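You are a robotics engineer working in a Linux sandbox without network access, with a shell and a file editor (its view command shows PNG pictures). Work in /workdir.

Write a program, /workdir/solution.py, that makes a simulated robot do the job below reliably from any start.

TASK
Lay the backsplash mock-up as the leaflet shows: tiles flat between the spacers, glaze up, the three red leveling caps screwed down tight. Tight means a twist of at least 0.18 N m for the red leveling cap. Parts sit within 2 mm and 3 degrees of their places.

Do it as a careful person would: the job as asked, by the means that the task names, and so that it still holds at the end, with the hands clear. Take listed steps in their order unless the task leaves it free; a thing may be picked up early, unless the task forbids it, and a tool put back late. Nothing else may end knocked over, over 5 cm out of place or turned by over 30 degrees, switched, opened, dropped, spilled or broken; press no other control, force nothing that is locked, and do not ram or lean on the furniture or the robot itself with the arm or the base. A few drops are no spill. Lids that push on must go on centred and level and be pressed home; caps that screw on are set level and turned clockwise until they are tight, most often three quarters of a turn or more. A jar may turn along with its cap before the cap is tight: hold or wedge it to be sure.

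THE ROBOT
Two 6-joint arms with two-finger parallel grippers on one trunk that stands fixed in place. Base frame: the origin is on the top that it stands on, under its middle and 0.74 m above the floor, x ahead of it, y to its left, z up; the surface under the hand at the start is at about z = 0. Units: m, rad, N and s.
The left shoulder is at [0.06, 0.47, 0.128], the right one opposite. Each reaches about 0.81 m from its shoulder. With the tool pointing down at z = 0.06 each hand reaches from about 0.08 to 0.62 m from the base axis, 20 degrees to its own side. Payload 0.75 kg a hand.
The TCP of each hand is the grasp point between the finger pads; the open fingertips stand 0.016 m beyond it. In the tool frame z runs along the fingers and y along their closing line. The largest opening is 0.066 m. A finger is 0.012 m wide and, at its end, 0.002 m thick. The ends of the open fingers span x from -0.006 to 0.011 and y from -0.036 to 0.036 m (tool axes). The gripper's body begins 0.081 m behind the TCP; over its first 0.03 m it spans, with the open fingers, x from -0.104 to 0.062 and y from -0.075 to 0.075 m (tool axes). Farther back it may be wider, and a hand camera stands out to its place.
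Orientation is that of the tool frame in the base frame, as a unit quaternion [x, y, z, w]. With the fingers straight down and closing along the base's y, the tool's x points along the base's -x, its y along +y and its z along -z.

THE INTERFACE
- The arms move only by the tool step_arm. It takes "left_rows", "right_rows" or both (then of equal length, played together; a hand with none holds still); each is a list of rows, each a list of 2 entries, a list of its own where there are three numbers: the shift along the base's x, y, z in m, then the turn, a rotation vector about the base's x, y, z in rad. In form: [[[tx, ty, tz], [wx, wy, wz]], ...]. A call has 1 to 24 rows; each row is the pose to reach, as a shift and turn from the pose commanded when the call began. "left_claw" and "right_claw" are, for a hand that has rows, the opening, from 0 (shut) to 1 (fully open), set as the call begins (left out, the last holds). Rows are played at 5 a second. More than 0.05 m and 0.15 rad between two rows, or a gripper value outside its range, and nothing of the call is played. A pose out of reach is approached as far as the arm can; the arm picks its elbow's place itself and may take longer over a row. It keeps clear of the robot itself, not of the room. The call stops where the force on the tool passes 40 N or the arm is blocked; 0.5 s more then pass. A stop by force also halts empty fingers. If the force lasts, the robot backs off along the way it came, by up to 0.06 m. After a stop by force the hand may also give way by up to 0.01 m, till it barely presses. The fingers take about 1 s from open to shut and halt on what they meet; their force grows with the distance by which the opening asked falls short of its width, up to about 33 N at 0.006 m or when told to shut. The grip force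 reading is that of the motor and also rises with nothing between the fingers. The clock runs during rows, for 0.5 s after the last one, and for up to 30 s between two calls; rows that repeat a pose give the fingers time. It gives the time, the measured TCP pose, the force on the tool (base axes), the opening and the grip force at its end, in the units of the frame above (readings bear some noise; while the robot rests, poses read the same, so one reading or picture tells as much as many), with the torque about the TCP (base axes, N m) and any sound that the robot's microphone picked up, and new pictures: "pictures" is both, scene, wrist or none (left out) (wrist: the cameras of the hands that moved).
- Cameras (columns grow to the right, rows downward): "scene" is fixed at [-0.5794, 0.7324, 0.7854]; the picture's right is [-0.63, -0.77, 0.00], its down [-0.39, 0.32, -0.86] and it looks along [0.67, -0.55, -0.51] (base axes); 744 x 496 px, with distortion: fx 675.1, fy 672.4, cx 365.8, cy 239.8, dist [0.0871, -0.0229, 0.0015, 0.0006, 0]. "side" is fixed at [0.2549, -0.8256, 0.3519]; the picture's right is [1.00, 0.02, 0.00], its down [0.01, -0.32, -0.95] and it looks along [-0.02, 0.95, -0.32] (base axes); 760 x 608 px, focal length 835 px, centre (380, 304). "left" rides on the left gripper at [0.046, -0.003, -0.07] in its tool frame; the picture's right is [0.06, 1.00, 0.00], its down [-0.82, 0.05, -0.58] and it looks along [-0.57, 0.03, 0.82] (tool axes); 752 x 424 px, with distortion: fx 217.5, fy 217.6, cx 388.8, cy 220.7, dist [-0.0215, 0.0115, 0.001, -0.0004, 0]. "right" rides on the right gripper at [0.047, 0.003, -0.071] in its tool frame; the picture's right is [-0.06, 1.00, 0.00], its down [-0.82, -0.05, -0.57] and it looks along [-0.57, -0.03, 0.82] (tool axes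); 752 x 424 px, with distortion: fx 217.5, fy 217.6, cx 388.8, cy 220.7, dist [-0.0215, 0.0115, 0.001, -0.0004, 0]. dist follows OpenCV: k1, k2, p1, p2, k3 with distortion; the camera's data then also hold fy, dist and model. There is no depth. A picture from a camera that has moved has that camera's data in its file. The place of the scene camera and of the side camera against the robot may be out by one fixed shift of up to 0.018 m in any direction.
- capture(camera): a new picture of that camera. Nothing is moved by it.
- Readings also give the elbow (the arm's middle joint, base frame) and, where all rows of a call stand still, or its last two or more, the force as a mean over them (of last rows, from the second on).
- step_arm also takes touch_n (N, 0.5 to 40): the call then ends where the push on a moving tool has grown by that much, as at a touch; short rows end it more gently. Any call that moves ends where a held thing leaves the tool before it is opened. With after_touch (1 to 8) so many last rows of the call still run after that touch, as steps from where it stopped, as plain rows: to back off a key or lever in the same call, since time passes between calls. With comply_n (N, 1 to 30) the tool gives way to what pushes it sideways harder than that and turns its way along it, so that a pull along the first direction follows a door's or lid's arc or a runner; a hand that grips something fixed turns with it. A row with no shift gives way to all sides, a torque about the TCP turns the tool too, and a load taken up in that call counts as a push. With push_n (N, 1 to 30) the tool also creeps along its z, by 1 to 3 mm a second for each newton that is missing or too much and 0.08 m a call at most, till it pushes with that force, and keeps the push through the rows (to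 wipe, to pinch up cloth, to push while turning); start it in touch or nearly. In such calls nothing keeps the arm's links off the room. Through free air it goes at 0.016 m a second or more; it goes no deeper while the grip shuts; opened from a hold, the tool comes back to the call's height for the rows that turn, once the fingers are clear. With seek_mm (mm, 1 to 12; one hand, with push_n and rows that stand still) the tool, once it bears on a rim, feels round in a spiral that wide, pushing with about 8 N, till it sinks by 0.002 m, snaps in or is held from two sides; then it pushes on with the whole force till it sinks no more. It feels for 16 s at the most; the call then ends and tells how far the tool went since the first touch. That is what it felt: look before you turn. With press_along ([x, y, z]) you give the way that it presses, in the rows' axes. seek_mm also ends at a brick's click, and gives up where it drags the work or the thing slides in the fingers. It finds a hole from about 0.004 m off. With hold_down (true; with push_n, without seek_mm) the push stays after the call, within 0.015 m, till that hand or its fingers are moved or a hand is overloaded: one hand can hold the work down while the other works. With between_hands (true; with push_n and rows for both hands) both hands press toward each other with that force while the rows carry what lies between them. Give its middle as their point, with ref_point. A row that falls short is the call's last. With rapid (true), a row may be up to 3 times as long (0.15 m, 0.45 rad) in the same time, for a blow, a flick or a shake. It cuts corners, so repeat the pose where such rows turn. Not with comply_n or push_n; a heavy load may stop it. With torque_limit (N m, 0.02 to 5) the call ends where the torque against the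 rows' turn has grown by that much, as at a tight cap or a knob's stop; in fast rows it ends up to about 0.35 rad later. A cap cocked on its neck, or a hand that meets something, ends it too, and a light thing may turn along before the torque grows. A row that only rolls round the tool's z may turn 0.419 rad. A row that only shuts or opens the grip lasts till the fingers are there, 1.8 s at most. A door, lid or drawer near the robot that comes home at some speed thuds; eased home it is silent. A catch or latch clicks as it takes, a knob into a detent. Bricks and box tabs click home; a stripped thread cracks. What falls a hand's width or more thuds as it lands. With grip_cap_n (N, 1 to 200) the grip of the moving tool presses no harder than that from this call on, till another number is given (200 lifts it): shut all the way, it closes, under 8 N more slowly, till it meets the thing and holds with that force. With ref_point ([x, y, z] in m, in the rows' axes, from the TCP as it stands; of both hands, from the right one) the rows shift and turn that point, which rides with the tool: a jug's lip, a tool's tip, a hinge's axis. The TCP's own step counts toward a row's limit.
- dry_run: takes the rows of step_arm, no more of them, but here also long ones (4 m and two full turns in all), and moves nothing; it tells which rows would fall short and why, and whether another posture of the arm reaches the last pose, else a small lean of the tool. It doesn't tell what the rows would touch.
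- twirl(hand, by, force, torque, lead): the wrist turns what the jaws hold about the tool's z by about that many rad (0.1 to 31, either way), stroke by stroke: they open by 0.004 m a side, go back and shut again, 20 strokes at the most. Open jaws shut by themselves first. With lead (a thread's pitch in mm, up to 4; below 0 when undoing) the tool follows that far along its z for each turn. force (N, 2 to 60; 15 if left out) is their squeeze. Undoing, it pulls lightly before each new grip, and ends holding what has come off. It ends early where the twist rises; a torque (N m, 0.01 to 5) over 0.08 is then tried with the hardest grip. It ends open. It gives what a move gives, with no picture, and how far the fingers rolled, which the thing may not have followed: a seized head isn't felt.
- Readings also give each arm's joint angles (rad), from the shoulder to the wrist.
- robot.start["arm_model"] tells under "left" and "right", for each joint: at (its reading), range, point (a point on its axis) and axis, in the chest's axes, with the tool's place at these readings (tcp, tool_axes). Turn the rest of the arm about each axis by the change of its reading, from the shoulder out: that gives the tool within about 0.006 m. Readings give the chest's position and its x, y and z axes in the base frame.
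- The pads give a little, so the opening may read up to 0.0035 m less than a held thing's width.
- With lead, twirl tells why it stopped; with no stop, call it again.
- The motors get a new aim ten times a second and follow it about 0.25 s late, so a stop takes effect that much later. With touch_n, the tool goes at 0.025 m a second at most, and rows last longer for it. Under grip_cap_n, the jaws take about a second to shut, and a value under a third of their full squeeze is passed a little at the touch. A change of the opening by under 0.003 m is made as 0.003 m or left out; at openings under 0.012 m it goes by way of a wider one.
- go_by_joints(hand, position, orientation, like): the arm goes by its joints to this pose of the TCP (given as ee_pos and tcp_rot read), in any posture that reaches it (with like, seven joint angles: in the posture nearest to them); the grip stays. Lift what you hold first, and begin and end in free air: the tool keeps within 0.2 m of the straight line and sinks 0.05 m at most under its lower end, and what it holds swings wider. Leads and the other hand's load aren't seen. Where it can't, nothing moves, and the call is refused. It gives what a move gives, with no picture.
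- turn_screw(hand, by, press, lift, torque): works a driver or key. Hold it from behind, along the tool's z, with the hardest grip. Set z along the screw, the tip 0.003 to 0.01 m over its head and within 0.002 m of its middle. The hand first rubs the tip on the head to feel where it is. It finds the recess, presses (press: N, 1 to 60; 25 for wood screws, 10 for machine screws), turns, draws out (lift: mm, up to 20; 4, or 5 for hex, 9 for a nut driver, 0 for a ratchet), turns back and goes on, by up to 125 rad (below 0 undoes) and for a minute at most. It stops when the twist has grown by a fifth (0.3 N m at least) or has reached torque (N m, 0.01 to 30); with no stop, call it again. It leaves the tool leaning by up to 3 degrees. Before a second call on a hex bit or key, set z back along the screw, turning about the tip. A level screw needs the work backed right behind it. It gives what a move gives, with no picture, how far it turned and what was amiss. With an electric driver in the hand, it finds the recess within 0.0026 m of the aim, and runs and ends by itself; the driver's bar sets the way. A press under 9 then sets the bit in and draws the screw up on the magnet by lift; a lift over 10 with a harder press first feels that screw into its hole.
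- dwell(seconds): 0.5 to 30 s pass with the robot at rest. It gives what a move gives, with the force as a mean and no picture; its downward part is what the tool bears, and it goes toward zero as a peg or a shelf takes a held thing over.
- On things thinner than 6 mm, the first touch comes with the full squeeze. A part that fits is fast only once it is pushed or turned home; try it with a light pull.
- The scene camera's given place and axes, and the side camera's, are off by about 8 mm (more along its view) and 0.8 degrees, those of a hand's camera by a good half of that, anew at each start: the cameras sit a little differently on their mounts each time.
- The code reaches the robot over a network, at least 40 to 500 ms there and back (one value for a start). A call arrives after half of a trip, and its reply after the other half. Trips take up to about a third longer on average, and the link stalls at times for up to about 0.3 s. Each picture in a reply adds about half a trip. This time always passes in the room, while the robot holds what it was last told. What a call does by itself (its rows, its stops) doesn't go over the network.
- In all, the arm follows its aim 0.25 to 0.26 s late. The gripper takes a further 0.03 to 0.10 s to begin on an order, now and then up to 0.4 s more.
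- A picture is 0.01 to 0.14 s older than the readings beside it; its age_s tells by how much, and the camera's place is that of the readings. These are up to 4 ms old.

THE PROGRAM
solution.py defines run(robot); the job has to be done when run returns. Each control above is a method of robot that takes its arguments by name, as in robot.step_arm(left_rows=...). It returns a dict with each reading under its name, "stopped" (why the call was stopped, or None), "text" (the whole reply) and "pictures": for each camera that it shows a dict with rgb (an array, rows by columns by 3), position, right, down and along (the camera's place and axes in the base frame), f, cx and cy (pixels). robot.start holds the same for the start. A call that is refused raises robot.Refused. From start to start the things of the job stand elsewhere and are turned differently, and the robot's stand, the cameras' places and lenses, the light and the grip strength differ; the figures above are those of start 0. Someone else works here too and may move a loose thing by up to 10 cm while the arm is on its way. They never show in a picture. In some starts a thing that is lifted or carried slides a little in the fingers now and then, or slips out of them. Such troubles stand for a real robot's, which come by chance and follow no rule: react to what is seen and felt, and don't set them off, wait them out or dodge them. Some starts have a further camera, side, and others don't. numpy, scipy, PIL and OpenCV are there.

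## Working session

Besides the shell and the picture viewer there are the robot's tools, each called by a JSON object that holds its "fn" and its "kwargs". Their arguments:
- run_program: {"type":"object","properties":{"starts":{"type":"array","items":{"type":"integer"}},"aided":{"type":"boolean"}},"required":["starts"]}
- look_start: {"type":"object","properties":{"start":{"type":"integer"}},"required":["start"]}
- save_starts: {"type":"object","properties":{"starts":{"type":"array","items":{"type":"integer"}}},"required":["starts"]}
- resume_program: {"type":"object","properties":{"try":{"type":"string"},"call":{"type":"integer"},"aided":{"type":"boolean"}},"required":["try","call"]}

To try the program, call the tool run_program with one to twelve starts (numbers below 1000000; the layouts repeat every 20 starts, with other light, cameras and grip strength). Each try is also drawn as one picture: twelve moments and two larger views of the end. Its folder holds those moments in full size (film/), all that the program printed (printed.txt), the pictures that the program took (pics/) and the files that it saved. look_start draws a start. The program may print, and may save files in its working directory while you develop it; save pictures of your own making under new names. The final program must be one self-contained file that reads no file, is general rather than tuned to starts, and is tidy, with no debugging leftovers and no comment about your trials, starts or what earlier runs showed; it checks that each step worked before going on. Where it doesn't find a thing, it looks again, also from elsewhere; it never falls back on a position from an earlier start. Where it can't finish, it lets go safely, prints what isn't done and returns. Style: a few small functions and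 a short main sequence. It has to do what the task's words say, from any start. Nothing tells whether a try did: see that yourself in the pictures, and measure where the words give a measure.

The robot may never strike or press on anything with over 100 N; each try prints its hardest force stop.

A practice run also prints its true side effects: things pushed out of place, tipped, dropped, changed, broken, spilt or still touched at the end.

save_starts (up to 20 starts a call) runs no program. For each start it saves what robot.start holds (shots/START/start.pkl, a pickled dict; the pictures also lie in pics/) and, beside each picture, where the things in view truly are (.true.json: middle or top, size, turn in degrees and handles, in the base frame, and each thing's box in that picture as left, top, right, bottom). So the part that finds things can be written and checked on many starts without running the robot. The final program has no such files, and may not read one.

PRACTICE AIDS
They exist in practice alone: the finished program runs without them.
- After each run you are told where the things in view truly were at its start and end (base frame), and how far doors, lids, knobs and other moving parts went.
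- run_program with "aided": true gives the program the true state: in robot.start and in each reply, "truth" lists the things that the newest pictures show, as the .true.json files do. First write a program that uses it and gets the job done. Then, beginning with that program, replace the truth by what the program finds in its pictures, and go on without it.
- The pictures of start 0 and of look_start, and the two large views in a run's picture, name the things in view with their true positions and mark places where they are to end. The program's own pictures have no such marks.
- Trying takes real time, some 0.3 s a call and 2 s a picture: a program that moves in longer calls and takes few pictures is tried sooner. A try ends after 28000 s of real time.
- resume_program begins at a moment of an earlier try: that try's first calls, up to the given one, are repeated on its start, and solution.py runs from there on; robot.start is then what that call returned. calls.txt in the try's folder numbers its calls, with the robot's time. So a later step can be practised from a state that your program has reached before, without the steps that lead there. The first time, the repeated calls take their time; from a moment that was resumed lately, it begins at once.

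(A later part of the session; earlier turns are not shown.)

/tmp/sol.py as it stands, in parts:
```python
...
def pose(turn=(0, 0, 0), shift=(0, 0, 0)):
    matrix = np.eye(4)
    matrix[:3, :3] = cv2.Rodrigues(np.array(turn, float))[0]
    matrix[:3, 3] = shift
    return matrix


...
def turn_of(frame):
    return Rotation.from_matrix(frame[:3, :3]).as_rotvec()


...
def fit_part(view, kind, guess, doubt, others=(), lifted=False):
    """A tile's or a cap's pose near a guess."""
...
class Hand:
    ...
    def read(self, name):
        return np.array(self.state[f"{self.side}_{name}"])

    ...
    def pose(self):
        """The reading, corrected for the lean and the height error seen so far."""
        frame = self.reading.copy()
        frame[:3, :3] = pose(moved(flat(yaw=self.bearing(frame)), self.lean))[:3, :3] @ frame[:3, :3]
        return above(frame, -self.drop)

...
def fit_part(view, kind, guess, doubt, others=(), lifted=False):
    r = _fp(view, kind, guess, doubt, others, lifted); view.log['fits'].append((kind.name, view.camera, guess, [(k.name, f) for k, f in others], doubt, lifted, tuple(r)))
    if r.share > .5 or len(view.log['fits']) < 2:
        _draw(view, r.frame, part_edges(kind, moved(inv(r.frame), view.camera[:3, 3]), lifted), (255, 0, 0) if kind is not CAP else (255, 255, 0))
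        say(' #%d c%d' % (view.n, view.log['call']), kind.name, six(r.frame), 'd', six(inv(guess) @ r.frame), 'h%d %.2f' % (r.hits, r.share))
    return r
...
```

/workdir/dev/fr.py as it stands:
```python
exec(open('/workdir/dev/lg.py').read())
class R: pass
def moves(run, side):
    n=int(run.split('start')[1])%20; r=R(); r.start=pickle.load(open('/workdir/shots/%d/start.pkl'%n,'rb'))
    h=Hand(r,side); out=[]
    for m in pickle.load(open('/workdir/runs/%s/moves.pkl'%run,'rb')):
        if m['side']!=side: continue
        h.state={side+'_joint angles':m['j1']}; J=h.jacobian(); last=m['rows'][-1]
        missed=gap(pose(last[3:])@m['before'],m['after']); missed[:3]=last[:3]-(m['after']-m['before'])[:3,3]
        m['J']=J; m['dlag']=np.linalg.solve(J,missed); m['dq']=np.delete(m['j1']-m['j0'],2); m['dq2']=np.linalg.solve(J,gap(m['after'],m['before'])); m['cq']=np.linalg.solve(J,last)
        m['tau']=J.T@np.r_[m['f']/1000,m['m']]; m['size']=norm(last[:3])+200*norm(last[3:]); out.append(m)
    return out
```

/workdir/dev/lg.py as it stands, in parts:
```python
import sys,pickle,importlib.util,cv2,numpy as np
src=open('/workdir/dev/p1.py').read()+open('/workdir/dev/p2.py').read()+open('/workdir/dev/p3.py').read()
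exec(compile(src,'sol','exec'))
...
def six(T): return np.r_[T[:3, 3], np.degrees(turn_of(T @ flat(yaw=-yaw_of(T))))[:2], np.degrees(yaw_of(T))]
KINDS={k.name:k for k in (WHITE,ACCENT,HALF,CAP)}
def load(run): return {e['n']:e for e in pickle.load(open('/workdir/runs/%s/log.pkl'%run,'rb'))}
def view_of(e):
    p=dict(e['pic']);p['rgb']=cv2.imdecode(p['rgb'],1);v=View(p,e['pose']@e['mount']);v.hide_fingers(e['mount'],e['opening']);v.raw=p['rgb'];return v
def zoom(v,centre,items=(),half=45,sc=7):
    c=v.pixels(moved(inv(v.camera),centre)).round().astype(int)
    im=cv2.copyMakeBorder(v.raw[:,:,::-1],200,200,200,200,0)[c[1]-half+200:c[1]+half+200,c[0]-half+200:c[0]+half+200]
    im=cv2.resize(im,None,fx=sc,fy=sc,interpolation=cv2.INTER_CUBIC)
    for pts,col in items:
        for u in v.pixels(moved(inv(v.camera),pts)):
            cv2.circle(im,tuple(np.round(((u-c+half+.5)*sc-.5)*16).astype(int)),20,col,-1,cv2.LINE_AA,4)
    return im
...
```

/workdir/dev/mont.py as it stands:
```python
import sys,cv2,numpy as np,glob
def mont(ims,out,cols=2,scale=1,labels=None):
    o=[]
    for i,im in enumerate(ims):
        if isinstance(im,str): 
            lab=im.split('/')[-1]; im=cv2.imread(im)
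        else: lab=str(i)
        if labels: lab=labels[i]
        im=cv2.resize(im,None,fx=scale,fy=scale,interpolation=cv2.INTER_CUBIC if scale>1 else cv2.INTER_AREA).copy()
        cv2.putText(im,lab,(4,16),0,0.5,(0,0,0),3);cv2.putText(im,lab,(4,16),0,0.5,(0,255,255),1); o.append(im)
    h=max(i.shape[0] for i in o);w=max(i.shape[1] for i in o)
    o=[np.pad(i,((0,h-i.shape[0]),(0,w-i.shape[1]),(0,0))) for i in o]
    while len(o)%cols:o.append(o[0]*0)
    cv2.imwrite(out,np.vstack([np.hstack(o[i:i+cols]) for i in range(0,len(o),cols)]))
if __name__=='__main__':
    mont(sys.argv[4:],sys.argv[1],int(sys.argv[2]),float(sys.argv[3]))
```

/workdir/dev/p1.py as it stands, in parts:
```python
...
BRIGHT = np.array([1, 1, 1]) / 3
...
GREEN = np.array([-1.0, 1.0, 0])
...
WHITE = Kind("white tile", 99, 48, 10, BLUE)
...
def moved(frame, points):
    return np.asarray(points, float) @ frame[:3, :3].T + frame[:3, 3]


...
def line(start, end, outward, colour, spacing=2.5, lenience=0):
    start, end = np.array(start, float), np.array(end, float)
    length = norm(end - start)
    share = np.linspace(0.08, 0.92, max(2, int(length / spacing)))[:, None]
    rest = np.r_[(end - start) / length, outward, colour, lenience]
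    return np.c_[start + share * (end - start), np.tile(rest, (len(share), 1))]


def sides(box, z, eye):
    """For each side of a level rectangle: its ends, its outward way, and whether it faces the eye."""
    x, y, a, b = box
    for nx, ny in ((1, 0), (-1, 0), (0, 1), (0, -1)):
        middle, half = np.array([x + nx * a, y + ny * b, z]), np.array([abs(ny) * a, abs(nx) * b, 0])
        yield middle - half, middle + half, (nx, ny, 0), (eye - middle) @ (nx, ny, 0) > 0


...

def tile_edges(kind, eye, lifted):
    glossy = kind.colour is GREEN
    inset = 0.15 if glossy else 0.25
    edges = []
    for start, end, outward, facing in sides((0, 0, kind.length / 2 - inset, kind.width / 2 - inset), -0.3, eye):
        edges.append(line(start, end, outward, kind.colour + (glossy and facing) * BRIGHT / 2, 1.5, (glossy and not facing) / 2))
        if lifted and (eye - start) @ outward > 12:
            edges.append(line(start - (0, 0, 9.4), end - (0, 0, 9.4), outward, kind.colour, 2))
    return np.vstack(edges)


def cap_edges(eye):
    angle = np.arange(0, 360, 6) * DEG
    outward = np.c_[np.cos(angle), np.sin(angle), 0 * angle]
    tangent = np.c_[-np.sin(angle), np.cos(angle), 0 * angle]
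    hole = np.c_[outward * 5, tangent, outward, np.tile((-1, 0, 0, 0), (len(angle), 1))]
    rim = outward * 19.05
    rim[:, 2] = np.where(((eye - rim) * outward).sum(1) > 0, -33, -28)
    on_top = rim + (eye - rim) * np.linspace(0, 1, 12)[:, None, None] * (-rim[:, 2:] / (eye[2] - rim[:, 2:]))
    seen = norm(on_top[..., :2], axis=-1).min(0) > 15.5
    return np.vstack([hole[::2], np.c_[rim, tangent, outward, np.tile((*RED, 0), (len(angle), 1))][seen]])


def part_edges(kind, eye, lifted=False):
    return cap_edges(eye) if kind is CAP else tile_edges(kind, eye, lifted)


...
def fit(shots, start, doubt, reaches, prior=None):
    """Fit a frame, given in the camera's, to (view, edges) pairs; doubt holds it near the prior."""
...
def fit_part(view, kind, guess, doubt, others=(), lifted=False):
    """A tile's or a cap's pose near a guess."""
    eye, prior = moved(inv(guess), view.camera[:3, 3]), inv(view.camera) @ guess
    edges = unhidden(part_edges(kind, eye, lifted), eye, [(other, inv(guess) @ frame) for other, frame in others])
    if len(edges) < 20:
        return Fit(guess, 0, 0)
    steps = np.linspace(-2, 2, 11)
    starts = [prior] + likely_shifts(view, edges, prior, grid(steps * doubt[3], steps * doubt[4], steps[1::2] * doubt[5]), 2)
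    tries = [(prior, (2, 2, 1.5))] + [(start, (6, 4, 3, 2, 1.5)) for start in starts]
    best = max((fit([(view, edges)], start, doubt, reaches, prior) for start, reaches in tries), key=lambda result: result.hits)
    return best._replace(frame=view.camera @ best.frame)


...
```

```bash
cd /workdir; python - <<'E'
exec(open('/workdir/dev/fr.py').read())
for run in ('017_start0','017_start4'):
    M=moves(run,'left')[10:]; c=np.cumsum([m['dlag'] for m in M],0)*1000; dq=np.array([m['dq'] for m in M])*1000
    for part,name in ((slice(0,60,2),'hold0'),(slice(1,60,2),'hold0+null'),(slice(120,180,2),'hold4')):
        print(run,name)
        d=dq[slice(part.start//2*2,part.stop,2)]; l=c[part]
        for j in range(6):
            f,b=d[:,j]>2.5,d[:,j]<-2.5
            print('  j',j+1,'S %.1f'%((l[f,j].mean()-l[b,j].mean())/2),'sd %.1f %.1f'%(l[f,j].std(),l[b,j].std()),f.sum(),b.sum(),end=';')
        print()
    j=1; o=np.argsort(dq[::2,j]); print(np.c_[dq[::2,j],c[::2,j]][o][::3].T)
    j=2; o=np.argsort(dq[::2,j]); print(np.c_[dq[::2,j],c[::2,j]][o][::3].T)
E
```

```text
017_start0 hold0
  j 1 S nan sd nan nan 0 0;  j 2 S nan sd nan 0.0 0 1;  j 3 S 6.0 sd 3.6 1.8 3 4;  j 4 S nan sd nan 0.0 0 1;  j 5 S 2.6 sd 0.0 2.7 1 2;  j 6 S nan sd 0.0 nan 1 0;
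017_start0 hold0+null
  j 1 S nan sd nan nan 0 0;  j 2 S nan sd nan 0.0 0 1;  j 3 S -0.2 sd 8.8 7.9 3 4;  j 4 S nan sd nan 0.0 0 1;  j 5 S 3.0 sd 0.0 6.6 1 2;  j 6 S nan sd 0.0 nan 1 0;
017_start0 hold4
  j 1 S nan sd nan nan 0 0;  j 2 S nan sd nan nan 0 0;  j 3 S nan sd nan nan 0 0;  j 4 S nan sd nan nan 0 0;  j 5 S nan sd nan nan 0 0;  j 6 S nan sd nan nan 0 0;
[[-3.0 -2.0 -2.0 -2.0 -2.0 -2.0 -1.0  0.0  0.0  0.0  0.0  0.0  0.0  0.0  0.0  0.0  0.0  0.0  0.0  0.0  0.0  0.0  0.0  0.0  0.0  0.0  1.0  2.0  2.0  2.0]
 [-1.8 -3.6 -0.4 -1.9  0.2 -1.4  0.2 30.9 -2.3 30.4 -1.1 -2.2 29.4 -0.8 -2.0 26.2 29.7 -2.1  2.3 -2.2  0.6 -0.2  6.0  0.8 27.9  0.6 31.1 28.4 27.0 25.5]]
[[ -3.0  -3.0  -2.0  -2.0  -2.0  -2.0  -2.0  -1.0   0.0   0.0   0.0   0.0   0.0   0.0   0.0   0.0   0.0   0.0   0.0   0.0   0.0   0.0   0.0   0.0   1.0   2.0   2.0   2.0   2.0   4.0]
 [-11.7 -15.4 -11.8 -17.8 -10.5 -15.7 -19.9 -14.4  -7.3  -3.6   1.2  -2.8 -15.1  -0.4 -16.1  -9.1   3.9 -15.9 -19.5 -11.9   0.4   0.7   4.1   1.2   1.4   6.8  -6.2  -4.1   1.2  -5.6]]
017_start4 hold0
  j 1 S nan sd nan nan 0 0;  j 2 S 12.4 sd 1.6 0.0 3 1;  j 3 S 5.8 sd 2.8 1.6 3 5;  j 4 S nan sd 0.0 nan 1 0;  j 5 S 2.1 sd 0.6 0.0 3 1;  j 6 S nan sd nan 0.0 0 1;
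017_start4 hold0+null
  j 1 S nan sd nan nan 0 0;  j 2 S 4.6 sd 13.7 0.0 3 1;  j 3 S -1.9 sd 8.9 3.3 3 5;  j 4 S nan sd 0.0 nan 1 0;  j 5 S -6.2 sd 1.9 0.0 3 1;  j 6 S nan sd nan 0.0 0 1;
017_start4 hold4
  j 1 S nan sd nan nan 0 0;  j 2 S nan sd nan nan 0 0;  j 3 S nan sd nan nan 0 0;  j 4 S nan sd nan nan 0 0;  j 5 S nan sd nan nan 0 0;  j 6 S nan sd nan nan 0 0;
[[-6.0 -2.0 -2.0 -2.0 -2.0 -2.0 -1.0  0.0  0.0  0.0  0.0  0.0  0.0  0.0  0.0  0.0  0.0  0.0  0.0  0.0  0.0  0.0  0.0  0.0  0.0  1.0  2.0  2.0  2.0  3.0]
 [ 4.8  2.2  3.0  1.3  1.8  2.8 -1.0  2.6 -3.5 28.0  2.6  0.5 27.0  2.3 29.7 28.9  1.5 23.3 -2.2 26.0 27.7  0.8 24.5 24.4 -0.6 29.4 32.4 22.3 33.7 27.5]]
[[ -6.0  -4.0  -2.0  -2.0  -2.0  -2.0  -2.0  -1.0  -1.0   0.0   0.0   0.0   0.0   0.0   0.0   0.0   0.0   0.0   0.0   0.0   0.0   0.0   0.0   0.0   1.0   2.0   2.0   2.0   2.0   3.0]
 [-15.2 -18.3 -15.9 -11.2 -15.1 -17.7 -17.4 -15.8 -13.6 -20.2 -11.9  -1.5 -19.4 -13.2 -23.3 -16.4 -18.7  -4.4 -10.3  -4.5 -21.1  -1.4 -10.5  -2.9 -10.4  -1.8   4.5   0.4  -2.1  -6.4]]<stdin>:9: RuntimeWarning: Mean of empty slice.
numpy/_core/_methods.py:144: RuntimeWarning: invalid value encountered in scalar divide
  ret = ret.dtype.type(ret / rcount)
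numpy/_core/_methods.py:222: RuntimeWarning: Degrees of freedom <= 0 for slice
  ret = _var(a, axis=axis, dtype=dtype, out=out, ddof=ddof,
numpy/_core/_methods.py:180: RuntimeWarning: invalid value encountered in divide
  arrmean = um.true_divide(arrmean, div, out=arrmean,
numpy/_core/_methods.py:214: RuntimeWarning: invalid value encountered in scalar divide
  ret = ret.dtype.type(ret / rcount)
```

```bash
cd /workdir; python - <<'E' 2>/dev/null
exec(open('/workdir/dev/fr.py').read())
for run in ('017_start0','017_start4'):
    M=moves(run,'left')[-180:]; c=np.cumsum([m['dlag'] for m in M],0)*1000; dq=np.array([m['dq'] for m in M])*1000
    for part,name in ((slice(0,60,2),'hold0'),(slice(1,60,2),'hold0+null'),(slice(60,120,2),'hold2'),(slice(120,180,2),'hold4')):
        print(run,name,end=' ')
        d=dq[slice(part.start//2*2,part.stop,2)]; l=c[part]
        for j in range(6):
            f,b=d[:,j]>2.5,d[:,j]<-2.5
            print('j%d'%(j+1),'S%.1f'%((l[f,j].mean()-l[b,j].mean())/2),'±%.1f'%np.sqrt((l[f,j].var()+l[b,j].var())/2),end='; ')
        print()
    for j in (1,2,4):
      o=np.argsort(dq[::2,j]); print(np.c_[dq[::2,j],c[::2,j]][o][::4].T.round().astype(int))
E
```

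```text
017_start0 hold0 j1 S3.1 ±1.2; j2 S15.6 ±1.7; j3 S9.4 ±3.1; j4 S1.9 ±0.8; j5 S2.5 ±3.4; j6 S3.4 ±3.1; 
017_start0 hold0+null j1 S2.7 ±1.2; j2 S14.4 ±1.7; j3 S7.6 ±3.0; j4 S1.7 ±1.4; j5 S1.8 ±2.4; j6 S2.8 ±2.9; 
017_start0 hold2 j1 S1.9 ±1.9; j2 S14.8 ±1.4; j3 S8.1 ±3.2; j4 S1.7 ±3.0; j5 S3.1 ±3.1; j6 S2.0 ±2.7; 
017_start0 hold4 j1 S2.1 ±1.1; j2 S14.0 ±2.1; j3 S7.4 ±3.3; j4 S2.4 ±2.4; j5 S3.5 ±3.5; j6 S2.5 ±2.6; 
[[-33 -28 -21 -14 -11  -9  -7  -5  -2  -1   0   0   0   3   5   7   7   9  12  13  15  20  31]
 [-14 -15 -14 -13  -9 -11 -13 -13 -11 -15 -15 -15 -10  15  16  14  11  15  18  15  19  17  19]]
[[-54 -41 -28 -23 -20 -14 -12  -9  -5  -2   0   0   0   1   6   7  12  14  16  21  28  38  48]
 [ -8  -5   1  -1  -7   0  -4   0  -1   5  13   8  11  -7  14  20  18  10  15  14  17  15  17]]
[[-34 -28 -24 -18 -14 -12 -10  -9  -7  -5  -2   0   2   4   7   7   9  11  14  17  21  28  35]
 [ -6  -8  -9  -8  -7 -11  -7  -6  -1 -12  -2  -5   4  -2  -4  -1   6  -4  -4  -5   0   1   3]]
017_start4 hold0 j1 S1.0 ±1.1; j2 S15.6 ±2.1; j3 S7.9 ±4.0; j4 S3.0 ±2.1; j5 S3.8 ±4.3; j6 S2.0 ±2.9; 
017_start4 hold0+null j1 S0.6 ±1.1; j2 S14.2 ±2.2; j3 S6.1 ±3.7; j4 S2.3 ±2.4; j5 S2.6 ±4.2; j6 S1.6 ±2.9; 
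017_start4 hold2 j1 S1.6 ±1.5; j2 S15.0 ±2.3; j3 S7.0 ±3.8; j4 S1.6 ±2.1; j5 S2.1 ±3.4; j6 S1.6 ±2.8; 
017_start4 hold4 j1 S1.0 ±1.1; j2 S14.4 ±2.4; j3 S6.7 ±3.7; j4 S1.6 ±1.8; j5 S3.5 ±3.6; j6 S1.9 ±2.1; 
[[-35 -26 -16 -14 -10  -9  -7  -7  -4  -2  -1   0   0   0   3   5   7   9  11  12  18  23  33]
 [-15 -14 -15 -20 -14 -16 -11 -15 -15 -16 -14 -15 -16  10  14  19  14  14  15  12  16  16  13]]
[[-67 -42 -34 -26 -23 -19 -13 -10  -7  -3  -2   0   2   3   7  12  14  18  20  25  29  40  56]
 [  1   0  -2   2  -3  -6   0  -1   4   4  -2  17 -10  14  11  16  13  14  14  11  17  13  15]]
[[-35 -31 -24 -19 -16 -11  -9  -7  -6  -4  -3   0   0   1   4   7  11  14  14  17  21  26  39]
 [ -1   2  -5  -6 -11 -14  -3  -9  -4  -2  -4   4  -5   1  -4   3  -6   4  -1  -3  -3   2   4]]
```

```bash
cd /workdir; python - <<'E' 2>/dev/null
exec(open('/workdir/dev/fr.py').read())
L=load('016_start0'); e=L[5]
print({k:(list(map(float,v)) if hasattr(v,'__len__') and not isinstance(v,str) else v) for k,v in e['pic'].items() if k!='rgb'})
r=pickle.load(open('/workdir/shots/0/start.pkl','rb')); print(list(map(float,r['left_tcp_rot'])),list(map(float,r['left_ee_pos'])), list(map(float,r['pictures']['left']['position'])))
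for side in ('left','right'):
    M=moves('016_start0',side); A=[]
    for a,b in zip(M,M[1:]):
        g=inv(a['after'])@b['before']
        if b['call']-a['call']==2 and norm(g[:3,3])>0: A.append(np.r_[g[:3,3],turn_of(g)*1000])
    print(side,np.mean(A,0),np.std(A,0))
E
grep -n "capture" -A12 runs/016_start0/printed.txt | head -5; ls runs/016_start0/ runs/016_start0/pics | head -20
```

```text
{'position': [0.3034, 0.3105, 0.125], 'right': [0.997, 0.0621, -0.0454], 'down': [0.0769, -0.7974, 0.5985], 'along': [0.001, -0.6002, -0.7998], 'f': 217.5, 'cx': 388.8, 'cy': 220.7, 'fy': 217.6, 'dist': [-0.0215, 0.0115, 0.001, -0.0004, 0.0], 'model': 'radial', 'age_s': 0.032}
[0.003, 1.0, 0.007, -0.005] [0.3326, 0.1167, 0.2216] [0.2863, 0.1127, 0.2915]
left [-0.8  0.2 -0.1 -1.8  0.5 -0.4] [0.6 0.4 0.4 1.7 1.5 1.6]
right [ 0.4  0.7  0.3 -1.2 -0.5 -1.4] [0.4 0.7 0.3 1.7 1.4 1.6]
runs/016_start0/:
calls.txt
dbg
film
film.png
log.pkl
moves.pkl
moves.txt
pics
printed.txt
say.txt
snap.pkl
solution.py

runs/016_start0/pics:
000_left.json
000_left.png
000_right.json
000_right.png
000_scene.json
```

```bash
cd /workdir; tail -9 runs/016_start4/say.txt | tr -s ' ' | cut -c1-150; ls runs/016_start4/dbg | tail -3; python dev/mont.py /tmp/m.png 2 0.6 runs/016_start4/dbg/01[0-3].jpg
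```

```text
[67] pick right white tile 2.2120459759262623
[69] #10 c47 white tile [253.5 -2.3 45.0 0.2 0.1 90.2] d [-0.1 0.1 0.0 0.1 -0.2 -0.1] h168 0.88
[75] #11 c52 white tile [253.3 -2.1 44.7 -0.4 1.3 90.2] d [ 0.2 0.3 -0.3 1.2 0.6 -0.0] h171 0.89
[79] miss 1.1741468901871883 [-0.9 -0.8 0.8]
[82] #12 c58 white tile [251.2 -4.5 50.5 -0.9 0.1 90.3] d [ 1.0 0.1 2.3 -1.6 -0.6 0.1] h131 0.72
[82] hold [ 0.1 -0.3 2.8 -1.7 0.5 0.1] 47.300000000000004
[88] #13 c62 white tile [372.0 -57.7 101.4 1.9 -0.2 90.3] d [-1.6 -0.1 -0.2 -0.2 -1.6 -0.2] h72 0.39
[88] TROUBLE the white tile has slipped in the fingers
[110] real 158 cpu 4
011.jpg
012.jpg
013.jpg
```

View /tmp/m.png

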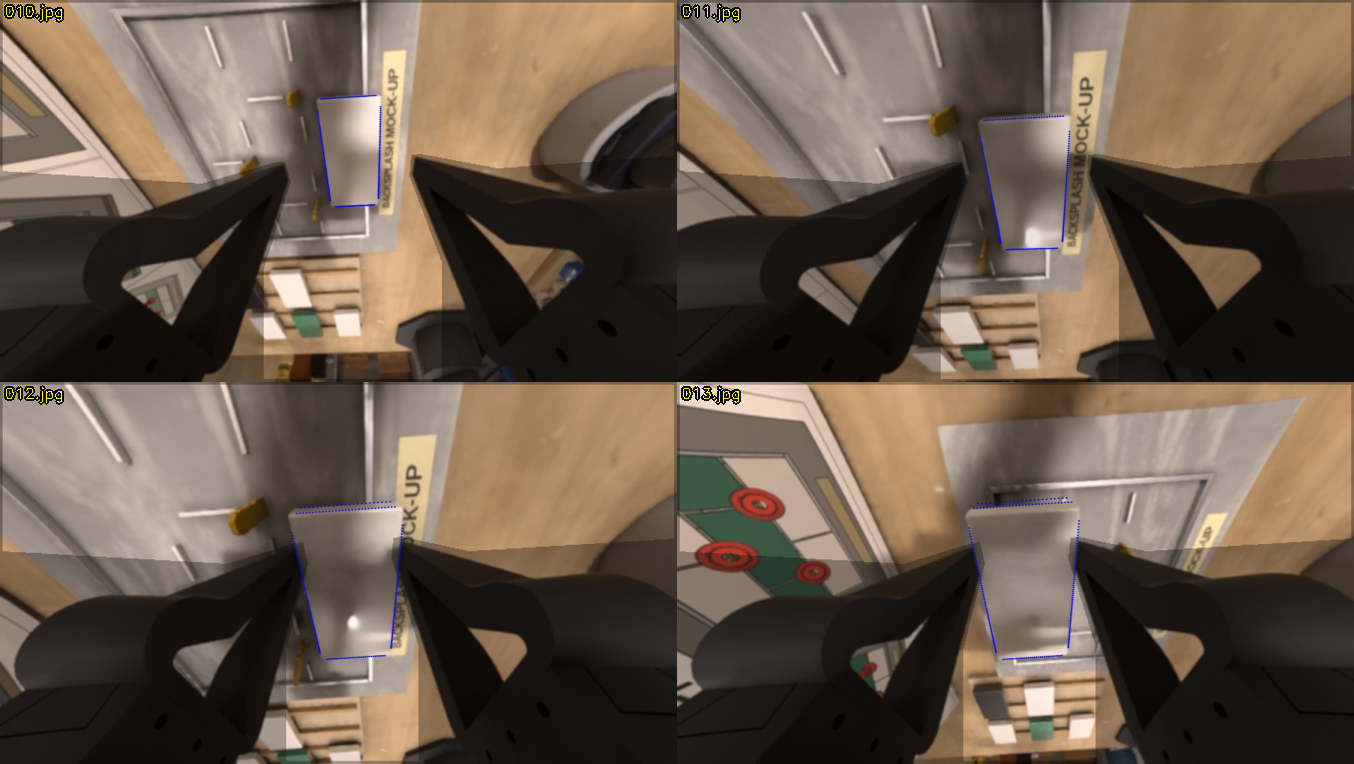

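```bash
cd /workdir; python - <<'E' 2>/dev/null
exec(open('/workdir/dev/fr.py').read())
S=np.array([2.5,15,7.5,2,3,2.5])/1000
data=[moves(r,s) for r in ('016_start0','016_start1','016_start4') for s in ('left','right')]
def sim(M,variant):
    lag=np.zeros(6); res=[]; Jp=M[0]['J']; big=False
    for m in M:
        J=m['J']; Jm=(J+Jp)/2
        if big and m['size']<60 and not m['o'] and abs(m['rows']).max()>0:
            l=lag.copy(); prev=np.zeros(6)
            for row in m['rows']:
                q=np.linalg.solve(Jm,row); l=np.clip(l+q-prev,-S,S); prev=q
            res.append((J@((l-lag)-m['dlag']))[:3])
        if abs(m['rows']).max()>0: big=m['size']>=60
        missed=J@m['dlag']
        if variant==0: lag=np.clip(lag+m['dlag'],-S,S)
        if variant==1: lag=np.clip(np.linalg.solve(J,Jp@lag+missed),-S,S)
        if variant in (2,3):
            a=np.clip(np.linalg.solve(J,Jp@lag+missed),-S,S)
            if m['size']>=60:
                rows=np.vstack([np.zeros(6),m['rows']]); n=len(m['rows'])
                for i in range(n):
                    s=(i+.5)/n; d=rows[i+1]-rows[i]; d[3:]=turn_of(pose(rows[i+1][3:])@pose(rows[i][3:]).T)
                    lag=np.clip(lag+np.linalg.solve(Jp*(1-s)+J*s,d),-S,S)
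                if variant==3: lag=(lag+a)/2
            else: lag=a
        Jp=J
    return res
for v in range(4):
    E=np.array(sum((sim(M,v) for M in data),[])); print(v,len(E),np.sqrt((E**2).mean(0)),np.percentile(abs(E[:,2]),[50,80,95,100]))
E
```

```text
0 53 [1.2 1.6 5.6] [ 2.4  7.9 11.9 13.1]
1 53 [1.3 1.6 4.8] [ 2.4  6.0 10.0 13.1]
2 53 [1.0 0.9 2.7] [ 0.7  1.7  5.7 13.1]
3 53 [1.0 1.2 3.4] [ 1.9  3.6  7.1 13.1]
```

```bash
cd /workdir; cat dev/refit.py; cat > dev/held.py <<'E'
exec(open('/workdir/dev/lg.py').read())
import glob,os
runs=[os.path.basename(r) for r in sorted(glob.glob('/workdir/runs/*')) if os.path.exists(r+'/log.pkl') and int(os.path.basename(r)[:3])>=int(sys.argv[2])]
rows=[]
for run in runs:
    L=load(run); prev=None
    for n,e in L.items():
        for f in e['fits']:
            if f[0]!='board' and len(f)==7 and f[5] and sys.argv[1] in f[0]:
                v=view_of(e); v.camera=f[1]
                if prev is None or prev[0]!=n-1 or prev[2]!=e['side']: first=inv(e['pose'])@f[2]
                r=fit_part(v,KINDS[f[0]],e['pose']@first,f[4],lifted=True)
                h=inv(e['pose'])@r.frame
                rows.append((run,n,r.share,six(inv(first)@h), six(inv(prev[1])@h) if prev and prev[0]==n-1 and prev[2]==e['side'] else None)); prev=(n,h,e['side'])
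S=np.array([r[2] for r in rows]); D=np.array([r[4] for r in rows if r[4] is not None])
print(len(rows),'share',np.round(np.percentile(S,[0,5,20,50])*100),'step rms',np.sqrt((D**2).mean(0)).round(2).tolist(),'max',abs(D).max(0))
for r in rows:
    if r[2]<.6 or r[4] is not None and (abs(r[4])>[1,.7,1,1.5,1.5,1]).any(): print(*r[:2],'%.2f'%r[2],r[3],r[4])
E
python dev/held.py white 13
```

```text
exec(open('/workdir/dev/lg.py').read())
import glob
def refit(runs,kinds,show=True):
  rows=[]
  for run in runs:
    for n,l in load(run).items():
        v=None
        for f in l['fits']:
            if f[0] in kinds:
                name,cam,guess,others,doubt,lifted,old=f
                v=v or view_of(l);v.camera=cam
                tag='held' if lifted else 'slot' if doubt[0]>3*DEG else 'seek' if doubt[2]>2.5*DEG else 'pick'
                if show and tag not in show: continue
                r=fit_part(v,KINDS[name],guess,doubt,[(KINDS[k],x) for k,x in others],lifted)
                tag='held' if lifted else 'slot' if doubt[0]>3*DEG else 'seek' if doubt[2]>2.5*DEG else 'pick'
                rows.append((run,n,name,tag,old,r,guess,l))
                if show and tag in show: print(run[4:],n,name[:12],tag,'old',six(inv(guess)@old[0]),'%.2f'%old[2],'new',six(inv(guess)@r.frame),'%.2f'%r.share,'z %.1f'%r.frame[2,3])
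  return rows
if __name__=='__main__':
    refit(sys.argv[3:],[k for k in KINDS if sys.argv[1] in k],sys.argv[2])
74 share [40.0 62.0 70.0 79.0] step rms [0.75, 0.23, 0.7, 0.47, 0.91, 0.27] max [2.3 0.6 2.2 2.1 2.3 0.7]
015_start0 24 0.78 [-3.0  0.4 -5.9 -4.7 -1.5 -0.2] [-0.0  0.2 -0.2 -2.1  0.1 -0.6]
015_start0 25 0.87 [-0.8  0.2 -5.4 -4.0 -0.6  0.2] [ 2.2 -0.2  0.4  0.7  0.9  0.5]
015_start2 16 0.80 [ 1.1  0.1 -0.3 -0.0  0.2  0.0] [-0.4 -0.4  1.0  0.3  0.8  0.3]
015_start2 22 0.66 [ 0.8 -0.0  2.5  0.5 -0.2  0.0] [-0.5 -0.4  1.5  0.7  1.4  0.7]
015_start2 29 0.73 [ 2.1  0.5 -0.7 -0.2 -1.0 -0.4] [ 0.2  0.5 -1.1 -0.2 -1.1 -0.2]
015_start2 30 0.66 [ 1.5  0.0  0.6 -0.1  0.5 -0.0] [-0.6 -0.5  1.3  0.1  1.5  0.4]
015_start2 88 0.79 [ 0.4 -0.3  0.6  0.0  0.7  0.6] [-0.5 -0.5  1.7  0.0  1.3 -0.2]
015_start2 95 0.72 [ 2.0 -0.1 -1.1  0.3  0.3 -0.5] [-2.3 -0.1  0.1  0.2 -1.4 -0.2]
015_start2 103 0.74 [ 0.2  0.2 -0.1 -0.1 -1.5  0.4] [-1.8 -0.1 -0.4  0.2 -1.7  0.2]
015_start2 104 0.77 [-0.6 -0.3  2.1 -0.2  0.4  0.3] [-0.8 -0.6  2.2 -0.2  1.9 -0.1]
015_start2 111 0.72 [ 0.2  0.3 -0.6  0.1 -1.4  0.7] [-1.9 -0.1 -0.1  0.0 -1.5  0.1]
015_start4 13 0.44 [ 0.3 -0.4 -0.3 -0.7 -3.1  0.1] [-1.6 -0.0 -0.7 -0.2 -2.3  0.2]
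015_start4 14 0.48 [ 1.9 -0.5 -0.2 -1.1 -1.7  0.1] [ 1.6 -0.1 -0.0 -0.4  1.4  0.0]
016_start4 13 0.40 [-0.5  0.0  1.8 -1.8 -2.4 -0.3] [-1.5 -0.1 -0.5 -0.2 -1.8 -0.4]
```

```bash
cd /workdir; cp dev/p1.py /tmp/p1.bak; for L in 0.5 1; do python - <<E
s=open('/tmp/p1.bak').read()
s=s.replace("1.5, (glossy and not facing) / 2))","1.5, (glossy and not facing) / 2 + $L * (lifted and not glossy)))")
s=s.replace("outward, kind.colour, 2))","outward, kind.colour, 2, $L * (not glossy)))")
open('dev/p1.py','w').write(s)
E
python dev/held.py white 13 | head -8; done; python - <<'E'
exec(open('/workdir/dev/lg.py').read())
ims=[]
for run,n in (('016_start4',12),('016_start4',13),('015_start2',103),('015_start2',104),('016_start0',6),('016_start0',8)):
    e=load(run)[n]; f=[f for f in e['fits'] if f[0]=='white tile'][0]; v=view_of(e); v.camera=f[1]
    r=fit_part(v,WHITE,f[2],f[4],lifted=True); pts=moved(r.frame,part_edges(WHITE,moved(inv(r.frame),v.camera[:3,3]),True)[::3,:3])
    ims.append(zoom(v,moved(r.frame,(-5,0,0)),[(pts,(255,0,0))],half=100,sc=3))
cv2.imwrite('/tmp/m.png',np.vstack([np.hstack(ims[:3]),np.hstack(ims[3:])]))
E
```

```text
74 share [69.0 73.0 81.0 87.0] step rms [0.85, 0.18, 0.46, 0.45, 0.59, 0.21] max [2.4 0.6 1.9 2.2 1.6 0.7]
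015_start0 24 0.80 [-3.1  0.3 -5.8 -4.7 -1.4 -0.1] [ 0.1  0.2 -0.3 -2.2  0.0 -0.7]
015_start0 25 0.88 [-0.8  0.2 -5.4 -4.0 -0.6  0.2] [ 2.3 -0.2  0.3  0.7  0.8  0.4]
015_start2 29 0.74 [-0.0 -0.0  0.7  0.1 -0.9 -0.2] [-1.9 -0.1  0.3 -0.0 -1.1 -0.0]
015_start2 88 0.81 [-1.4 -0.3  0.5 -0.2 -0.6  0.6] [-2.2 -0.5  1.3  0.0 -0.2 -0.1]
015_start2 95 0.80 [ 1.9 -0.1 -1.0  0.2  0.3 -0.6] [-2.4 -0.1  0.2  0.1 -1.3 -0.2]
015_start2 103 0.75 [ 0.1  0.3  0.2 -0.2 -1.3  0.2] [-1.9 -0.1 -0.1  0.0 -1.5 -0.0]
015_start2 104 0.80 [-0.6 -0.3  2.1 -0.3  0.4  0.3] [-0.7 -0.6  1.9 -0.0  1.6  0.1]
74 share [75.0 77.0 83.0 89.0] step rms [0.87, 0.18, 0.45, 0.46, 0.64, 0.2] max [2.4 0.6 1.8 1.8 1.8 0.5]
015_start0 24 0.81 [-3.1  0.3 -5.7 -4.6 -1.3  0.0] [-0.0  0.2 -0.1 -1.8  0.1 -0.5]
015_start0 25 0.89 [-0.8  0.2 -5.4 -4.0 -0.5  0.2] [ 2.3 -0.1  0.2  0.6  0.7  0.3]
015_start2 29 0.80 [-0.0 -0.0  0.7  0.1 -0.9 -0.2] [-1.9 -0.1  0.3  0.0 -1.1 -0.0]
015_start2 88 0.82 [-1.4 -0.3  0.5 -0.2 -0.6  0.6] [-2.2 -0.5  1.3  0.1 -0.2 -0.1]
015_start2 95 0.81 [ 1.9 -0.1 -1.0  0.2  0.4 -0.6] [-2.4 -0.1  0.2  0.1 -1.3 -0.3]
015_start2 103 0.77 [ 0.1  0.3  0.2 -0.3 -1.2  0.2] [-2.0 -0.1 -0.1 -0.1 -1.4 -0.0]
015_start2 104 0.80 [-0.6 -0.3  2.1 -0.3  0.4  0.3] [-0.7 -0.6  1.8  0.0  1.6  0.1]
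```

View /tmp/m.png

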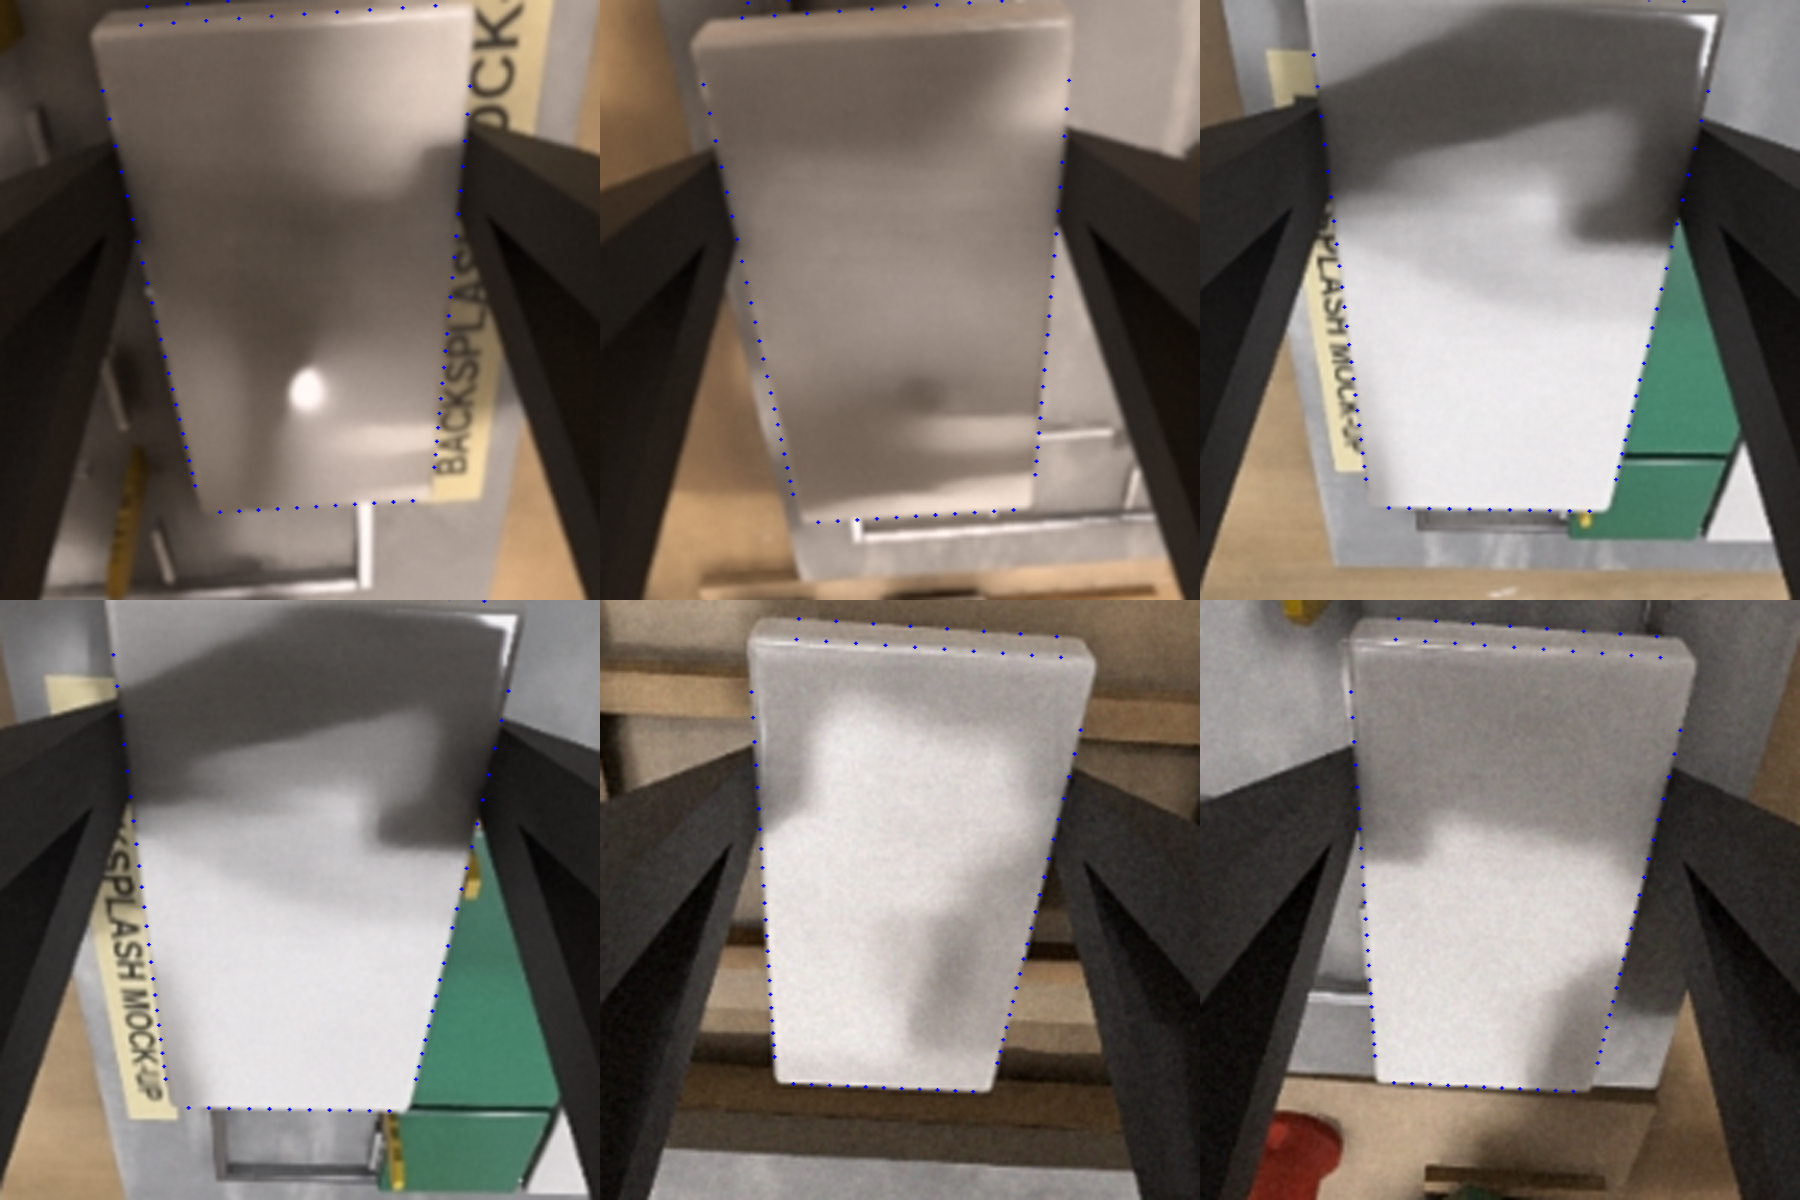

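```bash
cd /workdir; cp /tmp/p1.bak dev/p1.py; python dev/held.py green 13 | head -6; python - <<'E'
s=open('/tmp/p1.bak').read()
a=s.index("def tile_edges"); b=s.index("def cap_edges")
s=s[:a]+'''def tile_edges(kind, eye, lifted):
    """The edges of a tile's glaze, or the outline of a lifted tile, which may have anything behind it."""
    glossy = kind.colour is GREEN
    inset = 0.15 if glossy else 0.25
    edges = []
    for start, end, outward, facing in sides((0, 0, kind.length / 2 - inset, kind.width / 2 - inset), -0.3, eye):
        if lifted:
            down = (0, 0, 9.4 * facing)
            edges.append(line(start - down, end - down, outward, kind.colour, 1.5, 0.5))
        else:
            edges.append(line(start, end, outward, kind.colour + (glossy and facing) * BRIGHT / 2, 1.5, (glossy and not facing) / 2))
    return np.vstack(edges)


'''+s[b:]
open('dev/p1.py','w').write(s)
E
python dev/held.py white 13 | head -8; python dev/held.py green 13 | head -8
```

```text
48 share [40.0 46.0 61.0 75.0] step rms [0.76, 0.09, 0.57, 0.59, 1.43, 0.4] max [2.6 0.3 2.4 2.1 4.6 1.2]
015_start2 52 0.40 [-3.7  0.0  0.4 -0.4  1.3 -0.1] [-2.1  0.1  0.2 -0.5  1.1 -0.1]
015_start2 53 0.45 [-3.7  0.1  0.4 -0.9  1.5 -0.0] [-0.0  0.1 -0.0 -0.5  0.2  0.1]
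015_start2 61 0.57 [-1.1 -0.1  0.9 -0.1 -0.2 -0.1] None
015_start2 62 0.61 [-0.4  0.2 -0.2 -1.0 -0.1 -0.6] [ 0.6  0.3 -1.1 -0.9  0.0 -0.4]
015_start2 63 0.57 [-0.4  0.2  0.1 -0.8 -0.4 -0.5] [-0.0 -0.0  0.2  0.3 -0.3  0.1]
74 share [58.0 81.0 87.0 93.0] step rms [0.91, 0.17, 0.58, 0.41, 0.94, 0.27] max [2.9 0.6 2.7 1.6 4.3 0.8]
015_start0 23 0.58 [ 1.3  0.7 -3.0 -2.3 -3.8  1.3] None
015_start0 24 0.96 [-0.7  0.2 -5.8 -4.0  0.5  0.3] [-2.2 -0.4 -2.7 -1.6  4.3 -0.8]
015_start1 8 0.90 [ 2.5 -0.2  0.5 -0.5  0.0 -1.4] [ 2.9  0.2 -0.2 -0.6  0.1 -0.4]
015_start2 7 0.91 [ 2.6 -0.3 -1.1  0.2  1.5 -0.6] [ 1.9 -0.1 -0.2  0.6  1.3  0.3]
015_start2 15 0.90 [ 3.3  0.2 -0.6  0.3  1.5  0.2] [ 2.0 -0.0 -0.1  0.6  1.3  0.4]
015_start2 16 0.88 [ 1.4  0.1 -0.3  0.0  0.5  0.0] [-1.9 -0.1  0.3 -0.3 -1.1 -0.2]
015_start2 21 0.85 [ 0.9 -0.1  2.5  0.1 -0.1 -0.3] [-2.0 -0.0 -0.1  0.3 -1.6  0.2]
48 share [69.0 72.0 84.0 92.0] step rms [0.93, 0.09, 0.56, 0.67, 1.17, 0.2] max [2.5 0.2 2.4 1.9 3.2 0.8]
014_start17 2 1.00 [ 0.1 -0.1 -0.0  0.5  0.4  0.1] [-1.7 -0.0  0.1  0.1 -1.0 -0.0]
014_start17 3 0.92 [ 1.8  0.0 -0.2  0.2  1.4  0.1] [ 1.7  0.1 -0.1 -0.3  1.1 -0.0]
014_start17 6 0.97 [ 0.1  0.0 -0.1 -0.3  0.3  0.2] [-1.7  0.0  0.1 -0.2 -1.0 -0.1]
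014_start17 9 0.88 [ 1.9 -0.0 -0.5 -0.3  1.2 -0.0] [ 1.8 -0.1 -0.3 -0.0  0.9 -0.2]
015_start2 37 0.99 [ 2.9  0.3 -0.5 -0.1  0.6  0.2] [ 1.7  0.0 -0.3 -0.0  0.8 -0.1]
015_start2 45 1.00 [ 2.9  0.5  0.5 -1.0  0.4  0.6] [ 1.7  0.1 -0.2 -1.0  0.6 -0.1]
015_start2 52 0.69 [ 0.1 -0.0  0.3 -0.1  0.8 -0.1] [-0.4  0.0  0.9 -0.3 -2.5 -0.1]
```

```bash
cd /workdir; python - <<'E'
s=open('/tmp/p1.bak').read()
a=s.index("def tile_edges"); b=s.index("def cap_edges")
s=s[:a]+'''def tile_edges(kind, eye, lifted):
    """The edges of a tile's glaze. A lifted tile also shows its lower edges, and may have anything behind it."""
    glossy = kind.colour is GREEN
    inset = 0.15 if glossy else 0.25
    edges = []
    for start, end, outward, facing in sides((0, 0, kind.length / 2 - inset, kind.width / 2 - inset), -0.3, eye):
        lenience = (lifted or glossy and not facing) / 2
        edges.append(line(start, end, outward, kind.colour + (glossy and facing) * BRIGHT / 2, 1.5, lenience))
        if lifted and (eye - start) @ outward > 12:
            edges.append(line(start - (0, 0, 9.4), end - (0, 0, 9.4), outward, kind.colour, 1.5, lenience))
    return np.vstack(edges)


'''+s[b:]
s=s.replace("""    tries = [(prior, (2, 2, 1.5))] + [(start, (6, 4, 3, 2, 1.5)) for start in starts]
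    best = max((fit([(view, edges)], start, doubt, reaches, prior) for start, reaches in tries), key=lambda result: result.hits)
""","""    near = fit([(view, edges)], prior, doubt, (2, 2, 2, 1.5))
    far = max((fit([(view, edges)], start, doubt, (6, 4, 3, 2, 1.5), prior) for start in starts), key=lambda result: result.hits)
    best = far if far.hits > near.hits * (1.12 if lifted else 1) else near
""")
open('dev/p1.py','w').write(s)
E
python dev/held.py white 13 | head -8; python dev/held.py green 13 | head -8; python dev/held.py cap 13 | head
```

```text
74 share [67.0 72.0 81.0 87.0] step rms [0.62, 0.15, 0.36, 0.37, 0.55, 0.18] max [2.4 0.5 1.1 1.3 1.8 0.4]
015_start0 24 0.87 [-0.7  0.2 -5.9 -3.9  0.4  0.3] [ 2.4  0.0 -0.4 -1.3  1.8 -0.2]
015_start2 29 0.73 [-0.0  0.0  0.7  0.0 -1.0 -0.2] [-1.9 -0.1  0.3 -0.0 -1.1 -0.1]
015_start2 88 0.80 [ 0.5 -0.3  0.4  0.2  0.5  0.9] [-0.4 -0.5  1.1  0.4  0.9  0.3]
015_start2 95 0.77 [ 1.9 -0.1 -1.0  0.2  0.3 -0.5] [-2.3 -0.1  0.1  0.1 -1.4 -0.2]
015_start2 112 0.78 [ 0.2  0.3 -0.5 -0.1 -1.3  0.5] [-1.9 -0.0  0.0 -0.1 -1.3 -0.2]
48 share [57.0 67.0 77.0 89.0] step rms [0.5, 0.09, 0.57, 0.53, 1.24, 0.29] max [1.9 0.3 2.5 1.8 4.1 0.9]
015_start2 46 0.71 [-0.4  0.2  0.9 -0.6 -1.2  0.6] [-1.7 -0.3  0.4  0.4 -0.5  0.1]
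015_start2 52 0.57 [ 0.2 -0.0  0.3 -0.2  1.2 -0.1] [ 1.9 -0.0  0.2 -0.2  1.8 -0.1]
015_start2 53 0.74 [ 0.4 -0.0 -0.4  0.3  3.9  0.1] [ 0.3  0.0 -0.8  0.4  2.7  0.3]
015_start2 79 0.86 [ 0.1  0.4  0.5 -1.5 -1.1 -0.3] [-0.3  0.1  0.7 -1.8 -2.0 -0.6]
015_start4 28 0.98 [-0.4  0.1 -2.6 -0.2  4.1  0.5] [ 0.2  0.0 -2.5  0.1  4.1 -0.1]
015_start4 36 0.91 [-0.5 -0.1  0.1 -0.3 -2.1 -0.3] [ 0.1 -0.0  0.0 -0.2 -1.8  0.0]
015_start4 41 0.90 [-0.4  0.1  0.2 -0.6 -0.6  0.1] [-0.1 -0.0 -0.2  0.2 -1.5 -0.2]
12 share [95.0 96.0 97.0 99.0] step rms [0.15, 0.02, 0.24, 0.23, 0.18, 0.0] max [0.3 0.0 0.5 0.5 0.4 0.0]
```

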